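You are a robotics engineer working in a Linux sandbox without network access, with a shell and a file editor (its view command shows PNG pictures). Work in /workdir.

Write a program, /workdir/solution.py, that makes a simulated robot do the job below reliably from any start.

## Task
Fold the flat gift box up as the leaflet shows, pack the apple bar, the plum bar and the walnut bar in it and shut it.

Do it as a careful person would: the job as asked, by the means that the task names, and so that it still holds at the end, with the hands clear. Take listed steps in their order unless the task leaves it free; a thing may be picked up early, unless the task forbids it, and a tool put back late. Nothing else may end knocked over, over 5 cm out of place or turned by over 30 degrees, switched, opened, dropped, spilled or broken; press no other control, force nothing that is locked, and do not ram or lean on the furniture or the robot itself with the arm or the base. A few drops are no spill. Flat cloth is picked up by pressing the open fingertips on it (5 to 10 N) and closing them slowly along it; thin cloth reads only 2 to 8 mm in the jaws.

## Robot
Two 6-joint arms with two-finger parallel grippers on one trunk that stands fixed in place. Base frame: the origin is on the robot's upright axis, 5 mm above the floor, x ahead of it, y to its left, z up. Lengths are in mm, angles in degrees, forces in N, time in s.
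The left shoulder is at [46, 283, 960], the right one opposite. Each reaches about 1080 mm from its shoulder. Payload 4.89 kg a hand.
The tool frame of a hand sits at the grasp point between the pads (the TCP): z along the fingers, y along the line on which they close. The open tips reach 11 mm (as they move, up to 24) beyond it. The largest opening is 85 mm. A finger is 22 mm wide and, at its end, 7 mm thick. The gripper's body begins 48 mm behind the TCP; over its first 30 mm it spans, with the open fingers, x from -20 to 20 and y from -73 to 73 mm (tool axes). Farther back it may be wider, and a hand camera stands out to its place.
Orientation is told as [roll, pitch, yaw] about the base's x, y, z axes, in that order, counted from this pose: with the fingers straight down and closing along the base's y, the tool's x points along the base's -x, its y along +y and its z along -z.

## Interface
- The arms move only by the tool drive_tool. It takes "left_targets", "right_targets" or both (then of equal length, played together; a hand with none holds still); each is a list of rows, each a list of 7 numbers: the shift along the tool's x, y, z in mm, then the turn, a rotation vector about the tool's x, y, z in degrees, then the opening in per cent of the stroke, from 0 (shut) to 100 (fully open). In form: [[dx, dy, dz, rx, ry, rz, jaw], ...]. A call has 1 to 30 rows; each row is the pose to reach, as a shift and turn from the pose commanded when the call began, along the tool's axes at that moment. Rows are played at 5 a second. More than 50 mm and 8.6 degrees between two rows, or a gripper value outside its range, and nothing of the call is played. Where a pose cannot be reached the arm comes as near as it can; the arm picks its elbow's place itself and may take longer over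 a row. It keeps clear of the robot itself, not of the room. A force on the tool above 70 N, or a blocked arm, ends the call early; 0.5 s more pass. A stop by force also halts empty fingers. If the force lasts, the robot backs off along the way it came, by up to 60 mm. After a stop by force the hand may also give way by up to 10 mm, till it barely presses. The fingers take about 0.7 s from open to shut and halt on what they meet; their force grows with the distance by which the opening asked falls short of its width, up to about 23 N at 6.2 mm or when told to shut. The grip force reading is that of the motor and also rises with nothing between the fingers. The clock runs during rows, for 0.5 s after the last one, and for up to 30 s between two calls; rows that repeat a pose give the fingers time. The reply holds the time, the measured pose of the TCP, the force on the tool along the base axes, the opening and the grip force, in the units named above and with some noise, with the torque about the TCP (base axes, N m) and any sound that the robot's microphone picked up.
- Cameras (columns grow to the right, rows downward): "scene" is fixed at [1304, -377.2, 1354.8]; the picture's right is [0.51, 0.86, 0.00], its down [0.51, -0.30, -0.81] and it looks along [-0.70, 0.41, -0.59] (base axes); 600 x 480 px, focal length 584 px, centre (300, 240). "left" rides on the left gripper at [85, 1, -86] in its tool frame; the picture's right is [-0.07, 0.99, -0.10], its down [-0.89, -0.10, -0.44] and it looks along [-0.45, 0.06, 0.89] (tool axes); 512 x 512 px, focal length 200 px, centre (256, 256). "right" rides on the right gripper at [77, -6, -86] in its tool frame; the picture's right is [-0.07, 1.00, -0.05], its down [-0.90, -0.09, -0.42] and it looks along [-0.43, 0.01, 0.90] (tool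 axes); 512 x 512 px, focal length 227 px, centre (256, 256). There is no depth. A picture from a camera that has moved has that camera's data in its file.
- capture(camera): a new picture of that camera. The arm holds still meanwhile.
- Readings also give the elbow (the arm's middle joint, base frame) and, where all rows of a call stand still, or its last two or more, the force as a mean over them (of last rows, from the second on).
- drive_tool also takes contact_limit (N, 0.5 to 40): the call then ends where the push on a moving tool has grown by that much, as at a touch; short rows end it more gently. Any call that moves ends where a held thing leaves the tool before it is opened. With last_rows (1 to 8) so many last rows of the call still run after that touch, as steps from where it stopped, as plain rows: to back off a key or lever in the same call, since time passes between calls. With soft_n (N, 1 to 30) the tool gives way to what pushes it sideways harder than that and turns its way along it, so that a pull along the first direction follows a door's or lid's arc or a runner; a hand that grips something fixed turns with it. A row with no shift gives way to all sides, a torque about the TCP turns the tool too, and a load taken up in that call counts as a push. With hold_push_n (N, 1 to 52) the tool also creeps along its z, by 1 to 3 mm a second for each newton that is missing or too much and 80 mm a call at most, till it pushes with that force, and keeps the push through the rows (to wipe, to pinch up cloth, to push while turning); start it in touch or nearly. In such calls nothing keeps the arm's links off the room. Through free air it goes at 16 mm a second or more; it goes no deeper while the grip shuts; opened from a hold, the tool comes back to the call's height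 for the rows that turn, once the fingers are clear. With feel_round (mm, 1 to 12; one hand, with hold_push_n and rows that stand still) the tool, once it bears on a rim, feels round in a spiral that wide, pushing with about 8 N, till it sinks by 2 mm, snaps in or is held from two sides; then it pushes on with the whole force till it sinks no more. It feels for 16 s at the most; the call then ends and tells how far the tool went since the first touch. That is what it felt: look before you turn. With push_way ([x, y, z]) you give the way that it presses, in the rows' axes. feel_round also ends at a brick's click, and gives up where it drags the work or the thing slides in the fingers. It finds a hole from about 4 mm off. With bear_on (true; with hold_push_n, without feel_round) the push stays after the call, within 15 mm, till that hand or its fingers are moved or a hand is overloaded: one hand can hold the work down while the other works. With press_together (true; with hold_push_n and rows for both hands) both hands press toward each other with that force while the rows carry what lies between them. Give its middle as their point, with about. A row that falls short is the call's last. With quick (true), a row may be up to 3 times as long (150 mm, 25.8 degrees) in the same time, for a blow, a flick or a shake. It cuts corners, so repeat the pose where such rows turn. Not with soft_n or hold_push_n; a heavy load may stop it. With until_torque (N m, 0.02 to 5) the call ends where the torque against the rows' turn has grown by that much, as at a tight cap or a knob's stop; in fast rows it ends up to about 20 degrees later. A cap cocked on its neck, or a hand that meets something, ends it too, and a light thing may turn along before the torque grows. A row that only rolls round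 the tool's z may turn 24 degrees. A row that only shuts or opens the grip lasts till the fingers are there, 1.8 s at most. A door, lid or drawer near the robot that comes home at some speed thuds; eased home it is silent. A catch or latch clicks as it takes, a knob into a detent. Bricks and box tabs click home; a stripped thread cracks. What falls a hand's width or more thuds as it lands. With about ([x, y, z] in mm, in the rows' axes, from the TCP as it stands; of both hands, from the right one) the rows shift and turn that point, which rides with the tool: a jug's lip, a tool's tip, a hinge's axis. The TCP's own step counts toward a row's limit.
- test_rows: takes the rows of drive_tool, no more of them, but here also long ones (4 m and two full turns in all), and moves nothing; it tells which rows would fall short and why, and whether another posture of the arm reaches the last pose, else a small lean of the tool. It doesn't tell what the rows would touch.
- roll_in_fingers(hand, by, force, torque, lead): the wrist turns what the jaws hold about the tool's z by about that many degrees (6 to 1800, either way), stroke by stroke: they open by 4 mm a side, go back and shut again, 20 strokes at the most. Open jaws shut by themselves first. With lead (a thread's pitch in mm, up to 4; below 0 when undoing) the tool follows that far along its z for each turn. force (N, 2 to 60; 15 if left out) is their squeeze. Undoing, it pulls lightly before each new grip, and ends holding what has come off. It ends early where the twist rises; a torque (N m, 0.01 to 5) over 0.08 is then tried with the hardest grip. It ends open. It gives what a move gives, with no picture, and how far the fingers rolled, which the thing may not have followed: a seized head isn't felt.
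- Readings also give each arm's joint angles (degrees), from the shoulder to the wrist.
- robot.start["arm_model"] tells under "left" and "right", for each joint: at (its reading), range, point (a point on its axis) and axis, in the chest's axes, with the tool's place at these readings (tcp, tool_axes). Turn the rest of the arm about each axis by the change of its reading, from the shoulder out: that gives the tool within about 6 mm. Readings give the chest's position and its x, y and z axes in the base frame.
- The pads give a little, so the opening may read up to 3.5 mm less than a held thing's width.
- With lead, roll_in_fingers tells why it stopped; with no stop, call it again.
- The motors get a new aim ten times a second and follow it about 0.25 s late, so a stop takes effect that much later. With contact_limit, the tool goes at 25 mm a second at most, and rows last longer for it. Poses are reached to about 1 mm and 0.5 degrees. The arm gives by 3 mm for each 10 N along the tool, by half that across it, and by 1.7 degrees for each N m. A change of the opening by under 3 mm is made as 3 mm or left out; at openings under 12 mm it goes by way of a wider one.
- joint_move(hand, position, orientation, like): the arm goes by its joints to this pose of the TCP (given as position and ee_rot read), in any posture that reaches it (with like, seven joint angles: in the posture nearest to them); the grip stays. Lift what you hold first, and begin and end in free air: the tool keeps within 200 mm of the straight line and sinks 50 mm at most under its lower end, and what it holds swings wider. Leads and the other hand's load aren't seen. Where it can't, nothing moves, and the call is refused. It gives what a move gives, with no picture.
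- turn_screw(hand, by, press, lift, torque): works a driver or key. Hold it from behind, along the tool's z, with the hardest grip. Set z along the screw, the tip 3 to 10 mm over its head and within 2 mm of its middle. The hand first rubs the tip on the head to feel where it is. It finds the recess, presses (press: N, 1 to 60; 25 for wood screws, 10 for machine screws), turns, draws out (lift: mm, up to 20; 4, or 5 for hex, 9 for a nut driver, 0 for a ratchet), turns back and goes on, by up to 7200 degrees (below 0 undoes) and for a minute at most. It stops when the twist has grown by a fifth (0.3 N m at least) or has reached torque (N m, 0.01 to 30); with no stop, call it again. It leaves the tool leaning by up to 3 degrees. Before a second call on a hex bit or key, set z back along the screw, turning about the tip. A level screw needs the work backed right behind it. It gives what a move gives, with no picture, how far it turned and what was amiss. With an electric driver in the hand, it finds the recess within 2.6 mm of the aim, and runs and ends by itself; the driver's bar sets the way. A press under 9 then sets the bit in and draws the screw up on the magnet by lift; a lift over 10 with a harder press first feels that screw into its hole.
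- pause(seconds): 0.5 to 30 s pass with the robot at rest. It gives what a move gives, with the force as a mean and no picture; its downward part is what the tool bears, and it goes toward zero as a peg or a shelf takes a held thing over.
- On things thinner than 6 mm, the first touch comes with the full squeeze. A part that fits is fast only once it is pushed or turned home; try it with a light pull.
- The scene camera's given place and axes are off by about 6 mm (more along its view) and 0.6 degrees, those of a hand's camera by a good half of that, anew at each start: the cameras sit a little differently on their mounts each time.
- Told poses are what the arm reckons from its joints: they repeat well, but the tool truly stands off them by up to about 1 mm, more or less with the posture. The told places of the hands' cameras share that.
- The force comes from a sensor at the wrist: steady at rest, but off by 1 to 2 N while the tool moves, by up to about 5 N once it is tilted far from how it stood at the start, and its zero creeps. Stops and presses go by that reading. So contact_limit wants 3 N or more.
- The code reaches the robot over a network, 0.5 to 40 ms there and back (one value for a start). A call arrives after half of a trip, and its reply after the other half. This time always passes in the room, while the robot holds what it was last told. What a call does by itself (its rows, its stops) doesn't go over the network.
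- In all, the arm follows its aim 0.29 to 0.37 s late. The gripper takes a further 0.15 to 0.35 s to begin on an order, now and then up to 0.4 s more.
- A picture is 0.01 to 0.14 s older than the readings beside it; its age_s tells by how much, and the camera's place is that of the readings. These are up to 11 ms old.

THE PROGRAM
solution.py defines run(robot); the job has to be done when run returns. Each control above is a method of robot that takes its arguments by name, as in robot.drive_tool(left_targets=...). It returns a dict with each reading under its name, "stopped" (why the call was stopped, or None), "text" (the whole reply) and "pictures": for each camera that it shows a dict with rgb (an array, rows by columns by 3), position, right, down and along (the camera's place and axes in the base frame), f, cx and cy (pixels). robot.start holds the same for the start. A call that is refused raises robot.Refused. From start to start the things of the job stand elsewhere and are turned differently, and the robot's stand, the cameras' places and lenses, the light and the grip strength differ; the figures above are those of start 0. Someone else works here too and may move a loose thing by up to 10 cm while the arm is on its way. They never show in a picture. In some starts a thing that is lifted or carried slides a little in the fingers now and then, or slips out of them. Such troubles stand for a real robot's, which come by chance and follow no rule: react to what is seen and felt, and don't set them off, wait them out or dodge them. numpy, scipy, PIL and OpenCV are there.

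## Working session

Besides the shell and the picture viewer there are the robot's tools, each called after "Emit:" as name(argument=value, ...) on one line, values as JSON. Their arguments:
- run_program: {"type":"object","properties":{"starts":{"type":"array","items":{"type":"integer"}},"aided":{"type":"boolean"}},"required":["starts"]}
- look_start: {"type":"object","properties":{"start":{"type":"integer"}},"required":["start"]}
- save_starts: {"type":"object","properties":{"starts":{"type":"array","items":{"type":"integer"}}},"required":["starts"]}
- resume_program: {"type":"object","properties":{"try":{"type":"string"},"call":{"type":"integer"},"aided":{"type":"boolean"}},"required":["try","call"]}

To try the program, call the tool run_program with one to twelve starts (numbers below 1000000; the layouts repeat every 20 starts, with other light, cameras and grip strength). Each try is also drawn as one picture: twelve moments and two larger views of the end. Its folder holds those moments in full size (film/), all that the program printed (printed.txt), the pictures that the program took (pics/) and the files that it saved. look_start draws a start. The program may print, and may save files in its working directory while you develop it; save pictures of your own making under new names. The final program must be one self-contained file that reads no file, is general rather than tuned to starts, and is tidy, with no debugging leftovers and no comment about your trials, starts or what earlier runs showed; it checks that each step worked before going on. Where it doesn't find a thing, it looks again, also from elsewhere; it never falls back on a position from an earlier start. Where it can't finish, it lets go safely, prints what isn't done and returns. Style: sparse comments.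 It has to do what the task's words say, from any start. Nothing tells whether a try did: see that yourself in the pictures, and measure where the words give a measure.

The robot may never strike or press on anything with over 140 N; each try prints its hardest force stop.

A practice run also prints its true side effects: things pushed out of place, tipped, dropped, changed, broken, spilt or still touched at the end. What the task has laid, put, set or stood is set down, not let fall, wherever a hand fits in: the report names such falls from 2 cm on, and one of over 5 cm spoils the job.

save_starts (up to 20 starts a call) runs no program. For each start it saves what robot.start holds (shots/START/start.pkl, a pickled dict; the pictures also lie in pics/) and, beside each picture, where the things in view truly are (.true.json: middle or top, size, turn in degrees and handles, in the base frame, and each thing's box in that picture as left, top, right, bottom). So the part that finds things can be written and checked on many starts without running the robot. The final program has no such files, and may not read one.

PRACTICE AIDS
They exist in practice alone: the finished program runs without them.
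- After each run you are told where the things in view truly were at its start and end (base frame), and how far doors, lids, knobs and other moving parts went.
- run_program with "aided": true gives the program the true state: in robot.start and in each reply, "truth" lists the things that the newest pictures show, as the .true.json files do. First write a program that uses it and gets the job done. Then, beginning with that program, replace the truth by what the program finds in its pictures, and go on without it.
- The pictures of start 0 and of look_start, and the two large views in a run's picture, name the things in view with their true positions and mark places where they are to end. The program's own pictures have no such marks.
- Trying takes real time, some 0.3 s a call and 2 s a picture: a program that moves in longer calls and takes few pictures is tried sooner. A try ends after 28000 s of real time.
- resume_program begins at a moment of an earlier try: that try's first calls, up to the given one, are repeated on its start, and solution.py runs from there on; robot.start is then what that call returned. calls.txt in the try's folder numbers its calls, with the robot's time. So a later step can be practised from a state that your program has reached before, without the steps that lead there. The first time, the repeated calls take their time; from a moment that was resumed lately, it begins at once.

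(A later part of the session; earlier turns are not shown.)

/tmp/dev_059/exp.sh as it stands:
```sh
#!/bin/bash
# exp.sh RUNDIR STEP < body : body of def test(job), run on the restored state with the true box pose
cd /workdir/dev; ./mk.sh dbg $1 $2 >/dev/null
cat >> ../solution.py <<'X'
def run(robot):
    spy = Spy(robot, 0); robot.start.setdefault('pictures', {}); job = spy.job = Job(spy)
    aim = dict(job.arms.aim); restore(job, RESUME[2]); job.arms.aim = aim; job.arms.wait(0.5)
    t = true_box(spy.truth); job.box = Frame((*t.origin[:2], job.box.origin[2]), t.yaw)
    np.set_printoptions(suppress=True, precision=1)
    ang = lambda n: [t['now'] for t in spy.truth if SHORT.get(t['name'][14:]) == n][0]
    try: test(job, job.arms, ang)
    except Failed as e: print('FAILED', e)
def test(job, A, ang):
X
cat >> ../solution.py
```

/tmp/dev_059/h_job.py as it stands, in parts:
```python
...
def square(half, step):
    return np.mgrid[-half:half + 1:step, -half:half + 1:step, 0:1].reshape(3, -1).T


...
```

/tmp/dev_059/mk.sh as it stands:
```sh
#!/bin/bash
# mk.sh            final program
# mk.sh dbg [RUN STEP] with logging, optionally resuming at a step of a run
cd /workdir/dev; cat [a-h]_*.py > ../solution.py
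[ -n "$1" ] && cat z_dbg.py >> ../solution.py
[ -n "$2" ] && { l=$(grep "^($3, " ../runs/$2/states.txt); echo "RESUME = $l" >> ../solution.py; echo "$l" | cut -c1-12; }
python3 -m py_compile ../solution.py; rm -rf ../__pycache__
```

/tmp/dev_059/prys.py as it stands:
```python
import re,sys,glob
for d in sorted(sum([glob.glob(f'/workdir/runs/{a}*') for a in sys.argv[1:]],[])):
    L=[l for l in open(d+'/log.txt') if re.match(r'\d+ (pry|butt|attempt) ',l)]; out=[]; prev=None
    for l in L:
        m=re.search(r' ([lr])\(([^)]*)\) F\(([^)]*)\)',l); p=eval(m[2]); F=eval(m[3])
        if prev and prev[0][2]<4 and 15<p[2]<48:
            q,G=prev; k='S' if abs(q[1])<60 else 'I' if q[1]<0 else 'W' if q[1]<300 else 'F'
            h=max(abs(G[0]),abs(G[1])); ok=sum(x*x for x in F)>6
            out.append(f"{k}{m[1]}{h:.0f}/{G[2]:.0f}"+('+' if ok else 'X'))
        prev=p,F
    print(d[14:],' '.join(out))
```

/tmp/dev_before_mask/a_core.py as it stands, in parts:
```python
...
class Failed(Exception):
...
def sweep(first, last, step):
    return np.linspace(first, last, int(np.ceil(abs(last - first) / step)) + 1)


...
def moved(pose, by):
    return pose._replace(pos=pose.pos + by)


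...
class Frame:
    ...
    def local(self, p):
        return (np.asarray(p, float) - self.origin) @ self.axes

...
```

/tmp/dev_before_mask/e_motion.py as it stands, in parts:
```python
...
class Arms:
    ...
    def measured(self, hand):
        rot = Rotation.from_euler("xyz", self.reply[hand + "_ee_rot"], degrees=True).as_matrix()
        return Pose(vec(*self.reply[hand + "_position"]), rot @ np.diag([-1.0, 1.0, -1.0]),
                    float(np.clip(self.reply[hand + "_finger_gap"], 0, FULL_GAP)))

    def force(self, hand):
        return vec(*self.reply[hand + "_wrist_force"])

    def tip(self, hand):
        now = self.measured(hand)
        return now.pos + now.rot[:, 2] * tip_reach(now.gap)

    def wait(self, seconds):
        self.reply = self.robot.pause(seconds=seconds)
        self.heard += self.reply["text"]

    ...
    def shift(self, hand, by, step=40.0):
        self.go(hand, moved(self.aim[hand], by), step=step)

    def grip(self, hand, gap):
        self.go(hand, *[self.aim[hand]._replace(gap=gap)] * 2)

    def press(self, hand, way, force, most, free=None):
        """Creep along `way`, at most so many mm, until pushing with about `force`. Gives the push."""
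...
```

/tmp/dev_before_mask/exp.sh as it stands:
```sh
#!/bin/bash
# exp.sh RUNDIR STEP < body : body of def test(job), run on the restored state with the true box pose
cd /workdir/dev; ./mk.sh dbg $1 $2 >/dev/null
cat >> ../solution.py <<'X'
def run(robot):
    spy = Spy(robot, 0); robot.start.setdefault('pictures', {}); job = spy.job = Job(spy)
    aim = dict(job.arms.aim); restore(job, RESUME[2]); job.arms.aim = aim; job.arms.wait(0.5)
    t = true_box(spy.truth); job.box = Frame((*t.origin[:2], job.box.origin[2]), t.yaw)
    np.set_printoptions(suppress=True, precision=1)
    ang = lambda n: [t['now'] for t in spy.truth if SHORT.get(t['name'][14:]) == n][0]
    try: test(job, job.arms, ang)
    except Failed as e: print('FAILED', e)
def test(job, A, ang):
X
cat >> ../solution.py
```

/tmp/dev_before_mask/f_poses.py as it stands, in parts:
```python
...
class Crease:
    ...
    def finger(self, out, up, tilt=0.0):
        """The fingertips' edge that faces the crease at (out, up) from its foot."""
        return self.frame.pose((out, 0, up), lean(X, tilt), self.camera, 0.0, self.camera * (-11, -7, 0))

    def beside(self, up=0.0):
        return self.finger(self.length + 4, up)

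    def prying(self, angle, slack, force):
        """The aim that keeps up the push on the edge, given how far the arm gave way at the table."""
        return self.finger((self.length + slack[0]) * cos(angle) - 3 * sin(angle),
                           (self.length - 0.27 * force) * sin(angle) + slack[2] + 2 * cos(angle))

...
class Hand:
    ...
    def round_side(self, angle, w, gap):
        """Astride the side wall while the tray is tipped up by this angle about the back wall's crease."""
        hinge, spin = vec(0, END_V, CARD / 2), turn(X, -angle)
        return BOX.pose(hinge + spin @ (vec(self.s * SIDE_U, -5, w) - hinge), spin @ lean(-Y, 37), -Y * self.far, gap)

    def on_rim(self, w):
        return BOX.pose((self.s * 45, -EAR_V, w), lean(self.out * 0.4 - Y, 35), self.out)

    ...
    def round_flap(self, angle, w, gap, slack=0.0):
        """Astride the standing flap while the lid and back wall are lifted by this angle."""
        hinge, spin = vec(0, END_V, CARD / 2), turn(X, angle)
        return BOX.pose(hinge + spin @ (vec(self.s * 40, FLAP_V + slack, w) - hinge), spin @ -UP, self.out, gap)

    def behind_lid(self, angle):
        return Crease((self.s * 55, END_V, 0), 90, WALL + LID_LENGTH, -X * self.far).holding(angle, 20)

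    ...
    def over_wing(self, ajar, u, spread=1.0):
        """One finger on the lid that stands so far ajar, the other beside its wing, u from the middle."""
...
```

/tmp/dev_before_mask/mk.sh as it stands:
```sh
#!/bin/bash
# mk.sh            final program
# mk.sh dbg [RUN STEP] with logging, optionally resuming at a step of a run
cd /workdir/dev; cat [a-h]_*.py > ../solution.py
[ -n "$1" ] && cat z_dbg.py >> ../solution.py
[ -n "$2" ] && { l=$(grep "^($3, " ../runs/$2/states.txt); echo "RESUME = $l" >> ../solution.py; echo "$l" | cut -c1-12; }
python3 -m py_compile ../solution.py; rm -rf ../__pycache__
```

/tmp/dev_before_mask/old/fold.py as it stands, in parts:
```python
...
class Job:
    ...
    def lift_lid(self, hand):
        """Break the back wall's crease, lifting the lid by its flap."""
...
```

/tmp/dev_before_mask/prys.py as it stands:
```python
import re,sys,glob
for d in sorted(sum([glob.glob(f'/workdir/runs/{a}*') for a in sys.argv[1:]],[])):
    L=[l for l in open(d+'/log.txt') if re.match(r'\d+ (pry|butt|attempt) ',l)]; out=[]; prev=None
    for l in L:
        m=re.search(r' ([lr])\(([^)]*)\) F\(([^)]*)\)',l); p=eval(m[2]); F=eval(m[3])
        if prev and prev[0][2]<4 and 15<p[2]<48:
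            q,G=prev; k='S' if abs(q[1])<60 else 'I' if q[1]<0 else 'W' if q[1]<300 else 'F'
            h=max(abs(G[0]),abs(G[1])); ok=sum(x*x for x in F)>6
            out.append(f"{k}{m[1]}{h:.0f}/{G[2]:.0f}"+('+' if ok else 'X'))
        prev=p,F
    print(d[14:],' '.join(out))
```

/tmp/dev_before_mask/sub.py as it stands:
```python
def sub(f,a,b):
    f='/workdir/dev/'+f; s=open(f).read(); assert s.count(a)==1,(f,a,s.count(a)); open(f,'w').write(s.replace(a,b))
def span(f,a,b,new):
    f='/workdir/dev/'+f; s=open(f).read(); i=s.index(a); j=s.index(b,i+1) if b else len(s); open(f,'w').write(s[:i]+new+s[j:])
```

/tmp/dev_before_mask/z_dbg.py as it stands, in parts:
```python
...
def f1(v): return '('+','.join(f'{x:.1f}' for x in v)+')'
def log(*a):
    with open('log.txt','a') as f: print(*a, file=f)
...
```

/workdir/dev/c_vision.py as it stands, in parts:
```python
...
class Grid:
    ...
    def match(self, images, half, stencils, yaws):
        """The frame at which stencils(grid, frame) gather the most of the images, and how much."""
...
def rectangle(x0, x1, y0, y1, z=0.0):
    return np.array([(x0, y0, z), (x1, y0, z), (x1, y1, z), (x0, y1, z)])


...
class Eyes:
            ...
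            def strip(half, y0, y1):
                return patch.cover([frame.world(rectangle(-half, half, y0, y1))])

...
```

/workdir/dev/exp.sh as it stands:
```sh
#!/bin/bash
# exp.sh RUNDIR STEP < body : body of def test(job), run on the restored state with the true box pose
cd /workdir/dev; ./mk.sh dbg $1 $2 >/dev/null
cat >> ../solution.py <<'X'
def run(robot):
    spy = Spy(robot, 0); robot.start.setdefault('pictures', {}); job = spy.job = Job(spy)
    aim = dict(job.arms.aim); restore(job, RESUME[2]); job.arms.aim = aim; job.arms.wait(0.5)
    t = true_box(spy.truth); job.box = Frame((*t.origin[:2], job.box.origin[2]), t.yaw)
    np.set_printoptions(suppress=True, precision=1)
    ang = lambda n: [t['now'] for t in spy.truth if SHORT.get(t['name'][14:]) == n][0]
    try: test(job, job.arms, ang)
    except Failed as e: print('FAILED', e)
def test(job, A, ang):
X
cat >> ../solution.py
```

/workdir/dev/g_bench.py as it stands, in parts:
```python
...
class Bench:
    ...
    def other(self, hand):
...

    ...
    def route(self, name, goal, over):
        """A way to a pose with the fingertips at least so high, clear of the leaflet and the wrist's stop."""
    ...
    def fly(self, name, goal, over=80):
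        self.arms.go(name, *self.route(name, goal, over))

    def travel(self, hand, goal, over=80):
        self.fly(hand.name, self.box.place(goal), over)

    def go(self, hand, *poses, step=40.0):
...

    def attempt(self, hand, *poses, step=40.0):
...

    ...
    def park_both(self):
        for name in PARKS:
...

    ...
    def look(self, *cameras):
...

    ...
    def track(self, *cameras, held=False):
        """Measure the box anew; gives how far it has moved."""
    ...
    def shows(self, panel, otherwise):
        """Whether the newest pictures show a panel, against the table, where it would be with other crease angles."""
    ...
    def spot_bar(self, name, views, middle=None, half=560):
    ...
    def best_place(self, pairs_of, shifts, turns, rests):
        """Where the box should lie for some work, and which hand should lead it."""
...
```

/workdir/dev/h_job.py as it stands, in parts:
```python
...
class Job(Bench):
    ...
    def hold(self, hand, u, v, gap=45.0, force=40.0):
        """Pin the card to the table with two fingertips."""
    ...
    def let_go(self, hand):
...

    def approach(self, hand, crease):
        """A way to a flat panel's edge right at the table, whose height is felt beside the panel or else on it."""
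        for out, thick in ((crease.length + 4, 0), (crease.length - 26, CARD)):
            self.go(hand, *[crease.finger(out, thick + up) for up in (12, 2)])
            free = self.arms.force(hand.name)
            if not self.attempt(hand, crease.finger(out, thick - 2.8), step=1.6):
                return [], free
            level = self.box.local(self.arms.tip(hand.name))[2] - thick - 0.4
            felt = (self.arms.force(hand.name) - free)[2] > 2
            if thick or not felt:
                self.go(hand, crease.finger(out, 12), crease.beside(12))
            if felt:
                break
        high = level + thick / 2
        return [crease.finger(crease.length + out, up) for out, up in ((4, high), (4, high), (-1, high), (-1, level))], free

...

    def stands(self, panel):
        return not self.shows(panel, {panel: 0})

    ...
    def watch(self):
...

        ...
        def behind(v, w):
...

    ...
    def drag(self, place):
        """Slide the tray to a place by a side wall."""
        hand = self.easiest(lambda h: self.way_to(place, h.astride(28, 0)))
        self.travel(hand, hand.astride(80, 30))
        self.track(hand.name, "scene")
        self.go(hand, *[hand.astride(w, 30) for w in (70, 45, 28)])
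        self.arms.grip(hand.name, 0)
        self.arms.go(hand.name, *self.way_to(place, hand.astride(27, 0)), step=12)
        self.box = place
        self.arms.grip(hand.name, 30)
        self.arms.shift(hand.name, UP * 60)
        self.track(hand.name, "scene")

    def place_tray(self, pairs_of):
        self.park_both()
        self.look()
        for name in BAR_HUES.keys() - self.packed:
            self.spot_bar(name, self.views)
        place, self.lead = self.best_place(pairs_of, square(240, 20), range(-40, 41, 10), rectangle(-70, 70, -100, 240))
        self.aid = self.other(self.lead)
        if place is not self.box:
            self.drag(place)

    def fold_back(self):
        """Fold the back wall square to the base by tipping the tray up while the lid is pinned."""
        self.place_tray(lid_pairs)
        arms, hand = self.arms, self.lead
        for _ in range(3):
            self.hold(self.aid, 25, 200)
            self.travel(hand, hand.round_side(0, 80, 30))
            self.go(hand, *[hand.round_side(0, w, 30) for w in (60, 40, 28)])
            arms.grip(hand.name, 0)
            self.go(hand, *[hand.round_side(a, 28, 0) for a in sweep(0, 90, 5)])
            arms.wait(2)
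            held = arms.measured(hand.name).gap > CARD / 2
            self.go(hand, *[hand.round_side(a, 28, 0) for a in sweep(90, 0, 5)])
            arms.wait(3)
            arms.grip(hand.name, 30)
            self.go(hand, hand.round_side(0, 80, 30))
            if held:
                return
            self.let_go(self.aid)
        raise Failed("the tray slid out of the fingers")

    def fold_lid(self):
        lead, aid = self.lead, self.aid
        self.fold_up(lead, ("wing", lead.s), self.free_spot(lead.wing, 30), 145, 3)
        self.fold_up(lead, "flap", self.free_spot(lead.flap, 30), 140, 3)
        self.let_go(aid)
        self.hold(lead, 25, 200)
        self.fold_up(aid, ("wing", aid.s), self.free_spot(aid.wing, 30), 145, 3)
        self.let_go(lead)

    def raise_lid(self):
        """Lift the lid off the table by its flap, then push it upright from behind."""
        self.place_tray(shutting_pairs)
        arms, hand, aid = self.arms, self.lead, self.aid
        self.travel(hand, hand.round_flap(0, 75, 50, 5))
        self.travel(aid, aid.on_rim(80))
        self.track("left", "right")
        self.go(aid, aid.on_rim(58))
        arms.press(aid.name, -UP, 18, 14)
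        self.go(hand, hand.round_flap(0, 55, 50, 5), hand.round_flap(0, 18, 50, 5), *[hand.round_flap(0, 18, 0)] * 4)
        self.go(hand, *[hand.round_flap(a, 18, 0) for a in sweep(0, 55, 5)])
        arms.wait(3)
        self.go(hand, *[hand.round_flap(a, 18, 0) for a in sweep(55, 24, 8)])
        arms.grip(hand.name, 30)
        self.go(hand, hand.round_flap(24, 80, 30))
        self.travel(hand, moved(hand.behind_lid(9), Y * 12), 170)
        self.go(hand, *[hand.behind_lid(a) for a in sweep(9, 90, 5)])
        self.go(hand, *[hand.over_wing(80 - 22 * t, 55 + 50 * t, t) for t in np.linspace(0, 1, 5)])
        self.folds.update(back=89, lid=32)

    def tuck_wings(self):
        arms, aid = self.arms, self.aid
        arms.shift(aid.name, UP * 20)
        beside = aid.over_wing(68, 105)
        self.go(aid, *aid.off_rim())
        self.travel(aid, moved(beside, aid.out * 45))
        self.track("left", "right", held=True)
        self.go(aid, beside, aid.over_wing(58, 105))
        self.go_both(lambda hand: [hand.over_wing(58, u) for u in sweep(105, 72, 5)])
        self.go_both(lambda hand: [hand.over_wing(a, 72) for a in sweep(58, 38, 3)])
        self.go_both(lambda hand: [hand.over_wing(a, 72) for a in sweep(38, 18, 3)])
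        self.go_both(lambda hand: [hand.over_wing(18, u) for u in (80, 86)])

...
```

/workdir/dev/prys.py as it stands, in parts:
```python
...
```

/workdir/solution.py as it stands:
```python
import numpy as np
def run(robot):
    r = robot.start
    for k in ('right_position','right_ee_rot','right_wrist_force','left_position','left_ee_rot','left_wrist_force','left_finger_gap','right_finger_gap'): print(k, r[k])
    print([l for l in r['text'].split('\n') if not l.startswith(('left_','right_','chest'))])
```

```bash
cd /workdir && for f in runs/0[5678]*/log.txt; do grep -h "raise_lid .* l(.* r(" $f | grep -o " g[0-9]*" | tr -d '\n'; grep -q "raise_lid .* l(.* r(" $f && echo -n ","; done; echo; sed -n '/^STEP 9/,$p' runs/081_start545/log.txt | grep -v "cap \|agreement" | cut -c1-170 | head -30; cat dev/sub.py
```

```text
 g3, g3, g3, g3, g3, g3, g3, g3, g3, g3, g3, g3, g3, g3, g3, g3, g3, g3, g3, g3, g3, g3, g3, g3, g3, g3, g3, g3, g3, g3, g3, g3, g3, g3, g3, g3, g3, g3, g3, g3, g3, g3, g3, g3, g3, g3, g3, g3, g3, g3, g3, g3, g3, g3,
STEP 9 424 raising the lid
425 park 689s r(203.6,-124.6,319.8) F(0.0,-0.6,-0.6) |
   best_place (0.0,0.0,0.0) -30 right
429 drag 698s l(-81.6,0.2,79.3) F(-0.8,-0.1,0.2) g29 |
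   track 0.8 err(-0'1,1'0,0'7,-0'1)
432 drag 700s l(-81.2,0.1,27.9) F(-1.4,1.3,0.7) g29 |
433 drag 702s l(-81.3,0.0,27.3) F(-1.3,1.5,1.1) g3 |
434 drag 704s l(-71.1,41.5,27.3) F(-1.8,-0.7,2.0) g3 | B(-0,2,2,-30d) a(-18,-36,12,-31d) p(-2,-5,12,-31d) w(24,40,12,150d)
435 drag 706s l(-81.3,0.2,26.8) F(-0.4,0.2,0.4) g30 | B(-0,1,2,0d)
436 drag 707s l(-81.3,-0.1,87.3) F(0.1,-0.1,-0.2) g30 |
   track 2.6 err(0'4,0'1,0'7,-0'5)
439 raise_lid 711s r(39.4,303.0,74.3) F(-0.1,-0.7,0.3) g50 |
440 raise_lid 715s l(-45.3,-82.9,79.5) F(-2.8,-0.8,0.5) |
   track 1.7 err(0'1,-1'0,0'7,-0'2)
443 raise_lid 716s l(-45.2,-82.7,58.1) F(-2.9,-0.6,0.5) | B(0,-1,2,-0d)
444 raise_lid 717s l(-45.0,-83.0,54.1) F(-2.6,-1.6,5.8) |
445 raise_lid 718s l(-45.4,-82.7,53.7) F(-2.7,-1.8,12.8) |
446 raise_lid 719s l(-45.4,-82.1,53.5) F(-3.0,-2.1,16.9) | FW=90
447 raise_lid 721s r(39.2,296.8,17.4) F(-0.1,-2.2,0.0) g3 | B(1,0,2,-0d) FLAP=88 FW=90
448 raise_lid 725s r(39.5,194.7,182.9) F(-0.9,-1.1,1.6) g3 | a(3,-40,12,-1d) FLAP=87 LID=5 BW=53
449 raise_lid 729s l(-44.9,-81.5,53.6) F(-2.6,-0.7,16.7) r(39.5,194.8,182.9) F(-1.9,-0.8,2.0) g3 |
450 raise_lid 731s r(39.1,272.9,101.6) F(-0.7,-1.2,0.5) g3 | LID=2 BW=25
451 raise_lid 732s r(39.0,272.5,102.5) F(-0.4,-0.8,0.8) g30 | FLAP=78 LID=-1 BW=10
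452 raise_lid 733s r(38.5,248.1,158.4) F(-0.7,-0.6,0.4) g30 |
453 raise_lid 738s r(54.9,318.2,12.2) F(-0.2,-0.6,0.1) |
454 raise_lid 743s r(55.0,98.8,191.7) F(-0.4,-0.2,-0.4) | LID=9 BW=84
455 raise_lid 744s r(86.4,18.2,156.0) F(-1.2,0.2,1.5) g50 | LID=31 BW=90
STEP 10 455 shutting the lid
456 tuck_wings 745s l(-45.4,-82.7,64.4) F(-3.1,-1.5,-0.7) |
457 tuck_wings 748s l(-134.8,-83.5,85.1) F(-0.1,-0.3,0.5) |
def sub(f,a,b):
    f='/workdir/dev/'+f; s=open(f).read(); assert s.count(a)==1,(f,a,s.count(a)); open(f,'w').write(s.replace(a,b))
def span(f,a,b,new):
    f='/workdir/dev/'+f; s=open(f).read(); i=s.index(a); j=s.index(b,i+1) if b else len(s); open(f,'w').write(s[:i]+new+s[j:])
```

```bash
cd /workdir/dev && cp -r /workdir/dev /tmp/dev_081 && python3 - <<'X'
from sub import sub, span
sub('e_motion.py', '''    def wait(self, seconds):''', '''    def holds_card(self, hand):
        return self.measured(hand).gap > CARD / 2

    def settle(self, hand):
        """A stop may leave the robot's aim off the one kept here; in free air the difference shows."""
        off = self.measured(hand).pos - self.aim[hand].pos
        self.aim[hand] = moved(self.aim[hand], off - np.clip(off, -0.6, 0.6))

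    def wait(self, seconds):''')
sub('g_bench.py', '''        self.arms.go(name, *self.route(name, goal, over))
''', '''        self.arms.go(name, *self.route(name, goal, over))
        self.arms.settle(name)
''')
span('h_job.py', '    def approach(', '    def stands(', '''    def feel_level(self, hand, crease, out, thick, free):
        """The table's height by touch, through card so thick; None where nothing is there."""
        for depth in (2.8, 4.6):
            if not self.attempt(hand, crease.finger(out, thick - depth), step=1.6):
                break
            if (self.arms.force(hand.name) - free)[2] > 2:
                return self.box.local(self.arms.tip(hand.name))[2] - thick - 0.4

    def approach(self, hand, crease):
        """A way to a flat panel's edge right at the table, whose height is felt beside the panel or else on it."""
        for out, thick in ((crease.length + 4, 0), (crease.length - 26, CARD)):
            self.go(hand, *[crease.finger(out, thick + up) for up in (12, 2)])
            free = self.arms.force(hand.name)
            level = self.feel_level(hand, crease, out, thick, free)
            if thick or level is None:
                self.attempt(hand, crease.finger(out, 12), crease.beside(12))
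            if level is not None:
                way = (4, thick / 2), (4, thick / 2), (-1, thick / 2), (-1, 0)
                return [crease.finger(crease.length + out, level + up) for out, up in way], free
        return [], free

    def pry(self, hand, panel, crease, force, angle):
        """Lift a flat panel by friction on its edge, so far that it stays off the table."""
        arms, name = self.arms, hand.name
        for push in force * vec(1, 1.15, 1.3, 1.15, 1.3):
            self.travel(hand, crease.beside(40), 70)
            way, free = self.approach(hand, crease)
            lifted, inward = False, -crease.frame.axes[:, 0]
            if way and self.attempt(hand, *way, moved(way[-1], inward * 0.36 * push), step=3):
                arms.press(name, self.box.axes @ inward, push, 4, free)
                slack = (self.box.local(arms.aim[name].pos) - crease.finger(crease.length, 0).pos) @ crease.frame.axes
                arc = [crease.prying(a, slack, push) for a in sweep(4, angle, 4)]
                lifted = self.attempt(hand, *arc, *arc[-1:] * 5, step=10) and np.linalg.norm(free - arms.force(name)) > 2.5
            if not any(self.attempt(hand, crease.finger(crease.length + 12, crease.length)) for _ in range(4)):
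                raise Failed(f"the {name} hand is caught at the table")
            self.folds[panel] = 0.45 * angle * lifted
            self.track(held=True)
            if lifted:
                return
            self.let_go(self.other(hand))
            self.hold(self.other(hand), *self.pin, force=46)
        raise Failed("a panel would not lift off the table")

''')
sub('h_job.py', '''        """Slide the tray to a place by a side wall."""''', '''        """Slide the tray to a place by a side wall; gives how far it ends from there."""''')
sub('h_job.py', '''        self.arms.shift(hand.name, UP * 60)
        self.track(hand.name, "scene")
''', '''        self.arms.shift(hand.name, UP * 60)
        return self.track(hand.name, "scene")
''')
span('h_job.py', '    def place_tray(', '    def fold_lid(', '''    def place_tray(self, pairs_of):
        for _ in range(3):
            self.park_both()
            self.look()
            for name in BAR_HUES.keys() - self.packed:
                self.spot_bar(name, self.views)
            place, self.lead = self.best_place(pairs_of, square(240, 20), range(-40, 41, 10), rectangle(-70, 70, -100, 240))
            self.aid = self.other(self.lead)
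            if place is self.box or self.drag(place) < 20:
                return

    def fold_back(self):
        """Fold the back wall square to the base by tipping the tray up while the lid is pinned."""
        self.place_tray(lid_pairs)
        arms, hand = self.arms, self.lead
        for _ in range(4):
            self.hold(self.aid, 25, 200)
            self.travel(hand, hand.round_side(0, 80, 30))
            self.go(hand, *[hand.round_side(0, w, 30) for w in (60, 40, 28)])
            arms.grip(hand.name, 0)
            self.go(hand, *[hand.round_side(a, 28, 0) for a in sweep(0, 90, 5)])
            arms.wait(2)
            held = arms.holds_card(hand.name)
            self.go(hand, *[hand.round_side(a, 28, 0) for a in sweep(90, 25, 5)])
            # Fingers that have lost the wall put the tray down by its rim.
            w = 28 if arms.holds_card(hand.name) else WALL + 12
            self.go(hand, *[hand.round_side(a, w, 0) for a in sweep(25, 0, 5)])
            arms.wait(3)
            arms.grip(hand.name, 30)
            self.go(hand, hand.round_side(0, 80, 30))
            if held:
                return
            self.let_go(self.aid)
        raise Failed("the tray slid out of the fingers")

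''')
span('h_job.py', '    def raise_lid(', '    def tuck_wings(', '''    def lift_lid(self):
        """Bend the lid up by its flap, so that it stays off the table."""
        arms, hand = self.arms, self.lead
        way = [hand.round_flap(0, w, 50, 5) for w in (55, 18)]
        for _ in range(4):
            self.go(hand, *way, *[hand.round_flap(0, 18, 0)] * 4)
            self.go(hand, *[hand.round_flap(a, 18, 0) for a in sweep(0, 55, 5)])
            arms.wait(3)
            if arms.holds_card(hand.name):
                self.go(hand, *[hand.round_flap(a, 18, 0) for a in sweep(55, 24, 8)])
                arms.grip(hand.name, 30)
                return self.go(hand, hand.round_flap(24, 80, 30))
            arms.grip(hand.name, 50)
            way = [hand.round_flap(a, 18, 50, 5) for a in sweep(55, 0, 5)]
        raise Failed("the lid's flap slid out of the fingers")

    def raise_lid(self):
        """Hold the tray by its rim, lift the lid, and push it upright from behind."""
        self.place_tray(shutting_pairs)
        hand, aid = self.lead, self.aid
        self.travel(hand, hand.round_flap(0, 75, 50, 5))
        self.travel(aid, aid.on_rim(80))
        self.track("left", "right")
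        self.go(aid, aid.on_rim(58))
        self.arms.press(aid.name, -UP, 18, 14)
        self.lift_lid()
        self.travel(hand, moved(hand.behind_lid(9), Y * 12), 170)
        self.go(hand, *[hand.behind_lid(a) for a in sweep(9, 90, 5)])
        self.go(hand, *[hand.over_wing(80 - 22 * t, 55 + 50 * t, t) for t in np.linspace(0, 1, 5)])
        self.folds.update(back=89, lid=32)

''')
X
cat >> z_dbg.py <<'X'
_settle = Arms.settle
def settle_logged(self, hand):
    off = self.measured(hand).pos - self.aim[hand].pos
    rot = Rotation.from_matrix(self.measured(hand).rot @ self.aim[hand].rot.T).as_rotvec(degrees=True)
    log('   settle', hand, f1(off), f1(rot), f1(self.force(hand))); _settle(self, hand)
Arms.settle = settle_logged
X
./mk.sh dbg
```

```text
(no output)
```

Emit:
run_program(starts=[5003,545,65], aided=true)

```text
start 5003: the program ran to its end; ended at 660 s after 378 calls; force stops 0; side effects: none; picture: runs/084_start5003/film.png
truly, at the start (base frame, mm): flat gift box middle [510.0, -74.0, 742.0], turned -153.0 degrees; apple bar middle [639.0, 59.0, 749.0], turned 119.0 degrees; flat gift box inside top [511.0, -76.0, 744.0], turned -153.0 degrees; plum bar middle [526.0, 163.0, 749.0], turned 148.0 degrees; walnut bar middle [720.0, -5.0, 749.0], turned -109.0 degrees; leaflet middle [709.0, 237.0, 874.0], turned -27.0 degrees; flat gift box back wall middle [561.0, -173.0, 742.0], turned to -0.0 degrees (shut 90.0, open 0.0); flat gift box lid middle [608.0, -267.0, 742.0], turned to 0.0 degrees (shut 90.0, open 0.0); flat gift box right back ear middle [466.0, -220.0, 742.0], turned to 0.0 degrees (shut 90.0, open 0.0); flat gift box right lid wing middle [524.0, -313.0, 742.0], turned to 0.0 degrees (shut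 90.0, open 0.0); flat gift box left back ear middle [654.0, -125.0, 742.0], turned to 0.0 degrees (shut 90.0, open 0.0); flat gift box left lid wing middle [695.0, -227.0, 742.0], turned to 0.0 degrees (shut 90.0, open 0.0); flat gift box right side middle [416.0, -122.0, 742.0], turned to 0.0 degrees (shut 90.0, open 0.0); flat gift box lid flap middle [654.0, -357.0, 742.0], turned to 0.0 degrees (shut 90.0, open 0.0); flat gift box left side middle [605.0, -27.0, 742.0], turned to 0.0 degrees (shut 90.0, open 0.0); flat gift box left front ear middle [554.0, 74.0, 742.0], turned to -0.0 degrees (shut 90.0, open 0.0)
truly, at the end (base frame, mm): leaflet middle [709.0, 237.0, 874.0], turned -27.0 degrees
truly, parts that move: flat gift box back wall turns from 90 (shut) to 0 (open) degrees: -0 at the start, -0.8 to 90.6 on the way, 90.3 at the end; flat gift box lid turns from 90 (shut) to 0 (open) degrees: 0 at the start, -1.2 to 90.1 on the way, 90.1 at the end; flat gift box right back ear turns from 90 (shut) to 0 (open) degrees: 0 at the start, -64.6 to 163.5 on the way, 92.2 at the end; flat gift box right lid wing turns from 90 (shut) to 0 (open) degrees: 0 at the start, 0 to 144.2 on the way, 87.9 at the end; flat gift box left back ear turns from 90 (shut) to 0 (open) degrees: 0 at the start, -47.8 to 160.8 on the way, 90.6 at the end; flat gift box left lid wing turns from 90 (shut) to 0 (open) degrees: 0 at the start, 0 to 141.2 on the way, 87.8 at the end; flat gift box right side turns from 90 (shut) to 0 (open) degrees: 0 at the start, 0 to 156.5 on the way, 90.4 at the end; flat gift box lid flap turns from 90 (shut) to 0 (open) degrees: 0 at the start, 0 to 136.6 on the way, 90.1 at the end

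start 545: the program ran to its end; ended at 815 s after 492 calls; force stops 0; side effects: none; picture: runs/084_start545/film.png
truly, at the start (base frame, mm): flat gift box middle [480.0, -259.0, 747.0], turned -80.0 degrees; apple bar middle [624.0, -68.0, 754.0], turned -10.0 degrees; flat gift box inside top [482.0, -259.0, 749.0], turned -80.0 degrees; plum bar middle [366.0, 36.0, 754.0], turned -46.0 degrees; walnut bar middle [751.0, -66.0, 754.0], turned 123.0 degrees; leaflet middle [630.0, 150.0, 878.0], turned -8.0 degrees; flat gift box right side middle [498.0, -363.0, 747.0], turned to 0.0 degrees (shut 90.0, open 0.0); flat gift box right back ear middle [607.0, -344.0, 747.0], turned to 0.0 degrees (shut 90.0, open 0.0); flat gift box right front ear middle [387.0, -382.0, 747.0], turned to -0.0 degrees (shut 90.0, open 0.0); flat gift box right lid wing middle [713.0, -316.0, 747.0], turned to 0.0 degrees (shut 90.0, open 0.0); flat gift box back wall middle [590.0, -240.0, 747.0], turned to -0.0 degrees (shut 90.0, open 0.0); flat gift box front wall middle [371.0, -278.0, 747.0], turned to -0.0 degrees (shut 90.0, open 0.0); flat gift box lid middle [694.0, -223.0, 747.0], turned to 0.0 degrees (shut 90.0, open 0.0); flat gift box wall top middle [344.0, -282.0, 747.0], turned to -0.0 degrees (shut 90.0, open 0.0); flat gift box left back ear middle [571.0, -137.0, 747.0], turned to 0.0 degrees (shut 90.0, open 0.0); flat gift box inner wall middle [318.0, -287.0, 747.0], turned to 0.0 degrees (shut 90.0, open 0.0)
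truly, at the end (base frame, mm): flat gift box right lid wing middle [509.0, -323.0, 776.0], turned to 87.8 degrees (shut 90.0, open 0.0); flat gift box right side middle [506.0, -326.0, 771.0], turned to 90.0 degrees (shut 90.0, open 0.0); flat gift box lid middle [533.0, -249.0, 795.0], turned to 90.2 degrees (shut 90.0, open 0.0); flat gift box wall top middle [449.0, -224.0, 795.0], turned to 92.2 degrees (shut 90.0, open 0.0); flat gift box lid flap middle [455.0, -226.0, 774.0], turned to 90.1 degrees (shut 90.0, open 0.0); flat gift box inner wall middle [452.0, -226.0, 771.0], turned to 86.9 degrees (shut 90.0, open 0.0); flat gift box front wall middle [445.0, -224.0, 771.0], turned to 89.4 degrees (shut 90.0, open 0.0); leaflet middle [630.0, 150.0, 878.0], turned -8.0 degrees; flat gift box back wall middle [612.0, -272.0, 771.0], turned to 90.3 degrees (shut 90.0, open 0.0)
truly, parts that move: flat gift box right side turns from 90 (shut) to 0 (open) degrees: 0 at the start, 0 to 154.3 on the way, 90 at the end; flat gift box right back ear turns from 90 (shut) to 0 (open) degrees: 0 at the start, -57.3 to 161.7 on the way, 91.1 at the end; flat gift box right front ear turns from 90 (shut) to 0 (open) degrees: -0 at the start, -57.4 to 153.1 on the way, 89.6 at the end; flat gift box right lid wing turns from 90 (shut) to 0 (open) degrees: 0 at the start, 0 to 138.8 on the way, 87.8 at the end; flat gift box back wall turns from 90 (shut) to 0 (open) degrees: -0 at the start, -0 to 90.6 on the way, 90.3 at the end; flat gift box front wall turns from 90 (shut) to 0 (open) degrees: -0 at the start, -0 to 90.6 on the way, 89.4 at the end; flat gift box lid turns from 90 (shut) to 0 (open) degrees: 0 at the start, -1.3 to 90.2 on the way, 90.2 at the end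; flat gift box wall top turns from 90 (shut) to 0 (open) degrees: -0 at the start, -0.3 to 93.8 on the way, 92.2 at the end

start 65: the program ran to its end; ended at 718 s after 432 calls; force stops 0; side effects: none; picture: runs/084_start65/film.png
truly, at the start (base frame, mm): flat gift box middle [480.0, -259.0, 747.0], turned -80.0 degrees; apple bar middle [624.0, -68.0, 754.0], turned -10.0 degrees; flat gift box inside top [482.0, -259.0, 749.0], turned -80.0 degrees; plum bar middle [366.0, 36.0, 754.0], turned -46.0 degrees; walnut bar middle [751.0, -66.0, 754.0], turned 123.0 degrees; leaflet middle [630.0, 150.0, 878.0], turned -8.0 degrees; flat gift box right side middle [498.0, -363.0, 747.0], turned to 0.0 degrees (shut 90.0, open 0.0); flat gift box right back ear middle [607.0, -344.0, 747.0], turned to 0.0 degrees (shut 90.0, open 0.0); flat gift box right front ear middle [387.0, -382.0, 747.0], turned to -0.0 degrees (shut 90.0, open 0.0); flat gift box left back ear middle [571.0, -136.0, 747.0], turned to 0.0 degrees (shut 90.0, open 0.0); flat gift box left lid wing middle [681.0, -128.0, 747.0], turned to 0.0 degrees (shut 90.0, open 0.0); flat gift box right lid wing middle [713.0, -316.0, 747.0], turned to 0.0 degrees (shut 90.0, open 0.0); flat gift box left side middle [463.0, -155.0, 747.0], turned to 0.0 degrees (shut 90.0, open 0.0); flat gift box back wall middle [590.0, -240.0, 747.0], turned to -0.0 degrees (shut 90.0, open 0.0); flat gift box front wall middle [371.0, -278.0, 747.0], turned to -0.0 degrees (shut 90.0, open 0.0); flat gift box wall top middle [344.0, -282.0, 747.0], turned to -0.0 degrees (shut 90.0, open 0.0)
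truly, at the end (base frame, mm): flat gift box right lid wing middle [493.0, -324.0, 776.0], turned to 87.9 degrees (shut 90.0, open 0.0); flat gift box right side middle [491.0, -327.0, 771.0], turned to 90.2 degrees (shut 90.0, open 0.0); flat gift box lid middle [518.0, -250.0, 794.0], turned to 90.4 degrees (shut 90.0, open 0.0); flat gift box wall top middle [433.0, -225.0, 795.0], turned to 91.5 degrees (shut 90.0, open 0.0); flat gift box lid flap middle [440.0, -227.0, 774.0], turned to 89.9 degrees (shut 90.0, open 0.0); flat gift box inner wall middle [437.0, -226.0, 771.0], turned to 87.6 degrees (shut 90.0, open 0.0); flat gift box front wall middle [430.0, -224.0, 771.0], turned to 89.4 degrees (shut 90.0, open 0.0); flat gift box back wall middle [596.0, -272.0, 771.0], turned to 90.2 degrees (shut 90.0, open 0.0); leaflet middle [630.0, 150.0, 878.0], turned -8.0 degrees
truly, parts that move: flat gift box right side turns from 90 (shut) to 0 (open) degrees: 0 at the start, 0 to 154.7 on the way, 90.2 at the end; flat gift box right back ear turns from 90 (shut) to 0 (open) degrees: 0 at the start, -58.7 to 161.1 on the way, 90.8 at the end; flat gift box right front ear turns from 90 (shut) to 0 (open) degrees: -0 at the start, -58.7 to 153.2 on the way, 89.6 at the end; flat gift box left back ear turns from 90 (shut) to 0 (open) degrees: 0 at the start, -60.5 to 162.6 on the way, 93 at the end; flat gift box left lid wing turns from 90 (shut) to 0 (open) degrees: 0 at the start, 0 to 140.9 on the way, 87.8 at the end; flat gift box right lid wing turns from 90 (shut) to 0 (open) degrees: 0 at the start, 0 to 141.2 on the way, 87.9 at the end; flat gift box left side turns from 90 (shut) to 0 (open) degrees: 0 at the start, 0 to 155.2 on the way, 90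 at the end; flat gift box back wall turns from 90 (shut) to 0 (open) degrees: -0 at the start, -0.2 to 90.6 on the way, 90.2 at the end
```

```bash
cd /workdir; dev/sm 084; python3 dev/prys.py 084; python3 - <<'X'
import re,glob,numpy as np
np.set_printoptions(precision=2,suppress=True)
for d in sorted(glob.glob('runs/084*')):
    rows=[]; step=0
    for l in open(d+'/log.txt'):
        if l.startswith('STEP'): step=int(l.split()[1])
        if 'left the tool' in l or 'stopped in' in l: print('   ', l[:24].strip(), l[l.find('stopped in'):][:60])
        m=re.match(r'\s+settle (\w+) (\S+) (\S+) (\S+)',l)
        if m: rows.append((step,*eval(m[2]),*eval(m[3])))
    a=np.array(rows)
    for nm,sel in (('early',a[:,0]<=3),('mid',(a[:,0]>3)&(a[:,0]<6)),('late',a[:,0]>=6)):
        print(d[5:],nm,sel.sum(),'mean',a[sel,1:].mean(0),'sd',a[sel,1:].std(0),'max',np.abs(a[sel,1:]).max(0))
X
```

```text
01:44:51
084_start5003 10 DONE n14 a(1,-46,12,179d) p(1,-7,12,178d) w(2,47,12,1d) BW89 pry22 take9 
084_start545 10 DONE n14 a(-1,-43,12,2d) p(2,-8,12,-0d) w(-2,45,12,180d) BW89 pry38 take9 
084_start65 10 DONE n14 a(3,-42,12,0d) p(3,-8,12,-0d) w(-1,43,12,180d) BW89 pry21 take9 
084_start5003 Sl23/0+ Sr22/10+ Il20/2+ Wr22/8+ Fr22/1+ Wl21/0+
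084_start545 Sl24/6X Sl25/5+ Sr24/2+ Il18/3+ Wr21/0X Wr23/1+ Fr21/0X Fr22/2+ Wl23/3+
084_start65 Sl24/6+ Sr20/1+ Il17/4+ Wr22/2+ Fr20/0+ Wl22/5+
    156 clamp_front 277s l(- stopped in row 14 (left hand): the held thing left the tool;
084_start5003 early 33 mean [-0.14 -0.09  0.02  0.02  0.04 -0.02] sd [0.37 0.24 0.53 0.13 0.12 0.13] max [0.8 0.6 1.6 0.3 0.3 0.3]
084_start5003 mid 11 mean [ 0.11  0.2  -0.55  0.08  0.16  0.06] sd [0.53 0.43 0.53 0.18 0.17 0.14] max [0.9 1.1 1.6 0.4 0.4 0.2]
084_start5003 late 16 mean [ 0.29 -0.08 -0.03  0.1   0.16  0.06] sd [0.25 0.53 0.5  0.16 0.15 0.16] max [0.9 1.  0.9 0.4 0.4 0.3]
084_start545 early 44 mean [-0.04  0.1  -0.05  0.01  0.03 -0.02] sd [0.31 0.32 0.38 0.15 0.11 0.12] max [0.9 0.7 1.2 0.3 0.3 0.3]
084_start545 mid 17 mean [-0.06  0.14  0.09 -0.1  -0.02  0.02] sd [0.4  0.42 0.57 0.11 0.09 0.17] max [0.9 0.9 1.3 0.3 0.2 0.3]
084_start545 late 17 mean [ 0.04  0.29  0.06 -0.06 -0.03 -0.04] sd [0.46 0.3  0.34 0.11 0.1  0.1 ] max [0.7 0.9 0.8 0.3 0.2 0.2]
    199 clamp_front 302s l(- stopped in row 16 (left hand): the held thing left the tool;
084_start65 early 43 mean [-0.15  0.03 -0.15  0.01 -0.01  0.01] sd [0.32 0.29 0.41 0.12 0.11 0.12] max [0.8 0.7 1.7 0.3 0.3 0.2]
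084_start65 mid 11 mean [ 0.15  0.09 -0.09  0.02  0.05 -0.02] sd [0.42 0.32 0.51 0.14 0.14 0.15] max [1.  0.9 1.1 0.3 0.3 0.2]
084_start65 late 17 mean [ 0.21  0.   -0.11 -0.01  0.01  0.04] sd [0.26 0.34 0.49 0.17 0.1  0.14] max [0.5 0.7 1.1 0.3 0.2 0.3]
```

```bash
cd /workdir && python3 - <<'X'
import re,glob,numpy as np
for d in sorted(glob.glob('runs/084*')):
    out={'left':[], 'right':[]}; prev=''
    for l in open(d+'/log.txt'):
        if l.startswith('STEP'):
            for k in out: out[k].append('S'+l.split()[1])
        if re.match(r'\d+ ',l): prev=l.split()[1]
        if 'stopped in' in l:
            for k in out: out[k].append('|')
        m=re.match(r'\s+settle (\w+) (\S+) (\S+) (\S+)',l)
        if m:
            z=eval(m[2])[2]; out[m[1]].append(f'{z:.1f}'+(f'[{prev}]' if abs(z)>1.05 else ''))
    for k in out: print(d[14:],k[0],' '.join(out[k]))
X
grep -n " pry \| approach " runs/084_start545/log.txt | cut -d: -f2 | cut -c1-120 | sed -n '1,12p;22,50p'
```

```text
5003 l S0 0.0 -0.1 0.1 0.4 -0.2 -0.2 S1 -0.2 0.8 -0.0 S2 -0.4 -0.0 0.3 -0.3 -1.1[watch] S3 0.8 0.5 0.7 | -1.6[watch] S4 0.5 -0.3 -0.7 S5 -0.4 -1.0 S6 0.7 S7 0.4 S8 -0.4 S9 0.9 0.4 S10 -0.1 0.2 0.1 0.2 0.3
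5003 r S0 0.4 0.4 -0.2 -0.1 0.5 S1 -0.0 0.3 0.6 S2 -0.8 0.5 0.4 -0.2 0.2 S3 -0.1 | -0.7 S4 -1.6[park] -0.8 0.1 S5 -0.6 -0.4 -0.8 S6 -0.4 S7 S8 S9 -0.6 -0.8 S10 -0.2 -0.3 -0.9
545 l S0 -0.2 0.6 0.0 0.0 0.2 0.2 S1 -0.1 -0.0 -0.1 -0.1 -0.3 0.1 -0.1 0.2 -0.6 S2 -0.4 0.2 -0.1 0.1 -0.6 S3 -0.7 0.0 -0.4 0.1 S4 -0.1 0.0 -0.2 S5 -0.7 -0.3 0.3 0.3 S6 0.4 S7 S8 S9 0.4 0.4 S10 0.4 0.4 0.8 -0.4 -0.3
545 r S0 -0.2 -0.5 -0.3 -0.2 0.1 S1 -0.2 -0.5 -0.1 0.3 0.5 -0.5 0.1 0.2 S2 -1.2[hold] 0.6 0.7 -0.0 0.6 S3 0.4 0.2 S4 0.6 0.4 0.7 S5 0.5 -0.4 -0.1 0.2 0.5 1.2[pry] -1.3[hold] S6 -0.0 S7 -0.3 S8 0.1 S9 -0.3 0.0 0.2 S10 -0.3 -0.2 -0.2
65 l S0 -0.2 0.0 -0.3 -0.2 -0.5 S1 -0.2 -0.0 -0.3 -0.3 -0.2 -0.4 -0.6 -0.0 -0.2 S2 -0.5 0.1 0.2 0.1 -0.3 S3 -0.6 -0.3 0.2 | 0.8 S4 0.2 0.1 -0.0 S5 0.2 1.1[pry] S6 0.3 S7 S8 S9 -0.5 -0.4 S10 -0.1 -0.4 0.1 0.0 -0.4
65 r S0 -0.4 -0.2 -0.6 0.3 S1 -0.4 -0.3 -0.2 0.4 0.2 0.5 0.3 0.3 0.0 S2 -0.4 -0.3 -0.4 -0.3 0.5 S3 0.1 | -1.7[watch] S4 -0.3 -0.5 -0.0 S5 -0.6 -0.3 -0.9 S6 -0.6 S7 -0.6 S8 -1.1[hover] S9 0.8 -0.3 0.2 S10 0.8 0.3 0.1
71 pry 99s l(-145.3,-45.0,40.1) F(-0.8,0.2,0.9) |
72 approach 100s l(-144.7,-45.7,2.2) F(-0.1,0.2,0.1) |
74 pry 104s l(-136.9,-44.5,0.4) F(-19.2,-1.9,5.1) | B(3,2,2,1d)
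75 pry 104s l(-134.8,-44.6,0.5) F(-19.9,-1.0,5.1) | B(5,2,2,1d)
76 pry 105s l(-134.3,-44.7,0.7) F(-24.1,-1.2,5.8) |
77 pry 110s l(-111.9,-45.0,32.8) F(-0.5,-0.3,0.1) | LS=8
92 pry 125s l(-144.7,-45.1,40.2) F(-0.6,0.0,-0.4) |
93 approach 126s l(-144.3,-44.9,1.8) F(-0.3,-0.1,0.8) |
95 pry 130s l(-135.1,-45.1,0.8) F(-18.2,-0.9,3.5) | B(4,2,2,0d)
96 pry 131s l(-133.0,-44.9,0.6) F(-25.0,-2.4,4.7) | B(6,3,2,0d)
97 pry 136s l(-113.1,-44.4,33.3) F(-7.9,-0.4,3.4) | LS=57
117 pry 167s r(144.2,0.3,40.2) F(-0.4,-0.8,0.0) |
192 pry 304s l(-0.1,-163.6,45.1) F(-1.0,-5.0,6.4) | IW=57 WT=11
268 pry 443s r(131.6,230.1,40.5) F(-0.6,-0.3,-0.2) |
269 approach 444s r(131.4,230.2,2.3) F(-0.4,-0.8,0.0) |
271 pry 448s r(125.6,231.0,0.4) F(19.6,2.2,-0.3) |
272 pry 449s r(124.5,231.5,0.3) F(20.9,1.8,0.5) |
273 pry 453s r(103.3,229.7,25.7) F(0.3,-0.4,-0.6) | RW=3
288 pry 469s r(132.1,229.4,39.9) F(-0.3,-0.7,0.2) |
289 approach 470s r(131.8,229.5,1.9) F(0.0,-0.9,0.0) |
291 pry 474s r(124.7,231.3,0.6) F(20.1,2.6,1.4) | B(2,2,4,1d,tilt1)
292 pry 475s r(123.5,231.7,1.0) F(23.4,3.6,0.8) | RW=4
293 pry 479s r(105.0,230.2,27.1) F(7.3,-0.1,3.5) | RW=60
302 pry 495s r(14.5,352.6,40.2) F(-0.0,-0.4,0.1) |
303 approach 496s r(14.9,352.3,2.2) F(-0.5,-0.8,0.0) |
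305 pry 500s r(17.1,345.9,2.4) F(3.5,20.6,0.1) | B(1,-2,4,-1d,tilt1) FLAP=3
306 pry 504s r(14.5,325.2,26.0) F(-0.5,-0.6,-0.3) | FLAP=6
327 pry 525s r(14.4,352.2,41.2) F(-0.1,-0.6,0.2) | B(2,-2,5,-0d,tilt2)
328 approach 527s r(14.6,352.8,1.8) F(0.0,-1.0,0.3) |
330 pry 532s r(15.3,344.1,2.0) F(1.3,19.3,1.7) | B(1,-3,5,-0d,tilt2) FLAP=9
331 pry 533s r(16.3,342.2,2.5) F(1.8,22.2,2.3) | B(-1,-5,5,-0d,tilt2)
332 pry 537s r(14.8,324.3,25.6) F(0.8,4.1,0.6) | FLAP=60
351 pry 566s l(-132.0,230.2,40.3) F(-0.6,-0.5,0.2) | B(-1,0,5,-0d,tilt2)
352 approach 567s l(-132.2,230.5,2.4) F(-1.3,-0.1,0.1) |
354 pry 571s l(-125.0,231.8,0.6) F(-18.3,-0.4,2.5) | BW=2
355 pry 572s l(-123.9,232.7,0.3) F(-20.9,0.4,3.3) |
356 pry 573s l(-123.5,232.9,0.4) F(-23.2,1.1,3.0) |
357 pry 578s l(-105.4,231.9,28.1) F(-8.7,2.1,3.2) | B(0,2,6,-1d,tilt2) LW=57
```

```bash
cd /workdir && dev/exp.sh 084_start5003 4 <<'X'
    go, plan = job.go, [(19, 3), (19, 17), (14, 2)]
    def losing(hand, *poses, **k):
        if plan and len(poses) == plan[0][0] and poses[0].gap == 0 and sys._getframe(1).f_code.co_name == 'fold_back':
            i = plan.pop(0)[1]; go(hand, *poses[:i + 1]); p = poses[i]; A.grip(hand.name, 25)
            out = moved(p, -p.rot[:, 2] * 45); go(hand, out._replace(gap=25)); A.grip(hand.name, 0); log('LOST', i)
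            return go(hand, *poses[i + 5:] or poses[-1:], **k)
        return go(hand, *poses, **k)
    job.go = losing
    job.fold_back(); job.fold_lid(); job.watch(); log('DONE')
X
grep "^(4, \|^(9, " runs/084_start5003/states.txt | cut -c1-10
```

```text
(4, 178, {
(9, 319, {
```

Emit:
resume_program(try="084_start5003", call=178, aided=true)

```text
start 5003: the program ran to its end; ended at 570 s after 148 calls; force stops 0; side effects: none; picture: runs/085_start5003/film.png
truly, at the start (base frame, mm): flat gift box middle [510.0, -74.0, 742.0], turned -153.0 degrees; apple bar middle [639.0, 59.0, 749.0], turned 119.0 degrees; flat gift box inside top [511.0, -76.0, 744.0], turned -153.0 degrees; plum bar middle [526.0, 163.0, 749.0], turned 148.0 degrees; walnut bar middle [720.0, -5.0, 749.0], turned -109.0 degrees; leaflet middle [709.0, 237.0, 874.0], turned -27.0 degrees; flat gift box back wall middle [561.0, -173.0, 742.0], turned to -0.0 degrees (shut 90.0, open 0.0); flat gift box lid middle [608.0, -267.0, 742.0], turned to 0.0 degrees (shut 90.0, open 0.0); flat gift box right back ear middle [466.0, -220.0, 742.0], turned to 0.0 degrees (shut 90.0, open 0.0); flat gift box right lid wing middle [524.0, -313.0, 742.0], turned to 0.0 degrees (shut 90.0, open 0.0); flat gift box left back ear middle [654.0, -125.0, 742.0], turned to 0.0 degrees (shut 90.0, open 0.0); flat gift box left lid wing middle [695.0, -227.0, 742.0], turned to 0.0 degrees (shut 90.0, open 0.0); flat gift box right side middle [416.0, -122.0, 742.0], turned to 0.0 degrees (shut 90.0, open 0.0); flat gift box lid flap middle [654.0, -357.0, 742.0], turned to 0.0 degrees (shut 90.0, open 0.0); flat gift box left side middle [605.0, -27.0, 742.0], turned to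 0.0 degrees (shut 90.0, open 0.0); flat gift box left front ear middle [554.0, 74.0, 742.0], turned to -0.0 degrees (shut 90.0, open 0.0)
truly, at the end (base frame, mm): flat gift box middle [517.0, -69.0, 742.0], turned -122.0 degrees; apple bar middle [639.0, 59.0, 749.0], turned 119.0 degrees; flat gift box inside top [518.0, -70.0, 744.0], turned -122.0 degrees; plum bar middle [526.0, 163.0, 749.0], turned 148.0 degrees; walnut bar middle [720.0, -5.0, 749.0], turned -109.0 degrees; flat gift box right side middle [473.0, -138.0, 767.0], turned to 90.5 degrees (shut 90.0, open 0.0); flat gift box left side middle [560.0, -1.0, 767.0], turned to 89.7 degrees (shut 90.0, open 0.0); flat gift box left back ear middle [616.0, -68.0, 767.0], turned to 90.7 degrees (shut 90.0, open 0.0); flat gift box right back ear middle [557.0, -159.0, 766.0], turned to 92.3 degrees (shut 90.0, open 0.0); flat gift box wall top middle [446.0, -25.0, 790.0], turned to 91.9 degrees (shut 90.0, open 0.0); flat gift box inner wall middle [449.0, -27.0, 767.0], turned to 87.3 degrees (shut 90.0, open 0.0); flat gift box front wall middle [443.0, -23.0, 767.0], turned to 89.4 degrees (shut 90.0, open 0.0); flat gift box back wall middle [610.0, -129.0, 745.0], turned to 5.0 degrees (shut 90.0, open 0.0); leaflet middle [709.0, 237.0, 874.0], turned -27.0 degrees; flat gift box left lid wing middle [743.0, -119.0, 771.0], turned to 83.1 degrees (shut 90.0, open 0.0); flat gift box right lid wing middle [658.0, -253.0, 771.0], turned to 81.7 degrees (shut 90.0, open 0.0)
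truly, parts that move: flat gift box back wall turns from 90 (shut) to 0 (open) degrees: -0 at the start, -0.8 to 91.4 on the way, 5 at the end; flat gift box lid turns from 90 (shut) to 0 (open) degrees: 0 at the start, -1.5 to 1.9 on the way, -1.1 at the end; flat gift box right back ear turns from 90 (shut) to 0 (open) degrees: 0 at the start, -64.6 to 163.5 on the way, 92.3 at the end; flat gift box right lid wing turns from 90 (shut) to 0 (open) degrees: 0 at the start, 0 to 143.6 on the way, 81.7 at the end; flat gift box left back ear turns from 90 (shut) to 0 (open) degrees: 0 at the start, -47.8 to 160.8 on the way, 90.7 at the end; flat gift box left lid wing turns from 90 (shut) to 0 (open) degrees: 0 at the start, 0 to 146.1 on the way, 83.1 at the end; flat gift box right side turns from 90 (shut) to 0 (open) degrees: 0 at the start, 0 to 156.5 on the way, 90.5 at the end; flat gift box lid flap turns from 90 (shut) to 0 (open) degrees: 0 at the start, 0 to 136.4 on the way, 77.2 at the end
```

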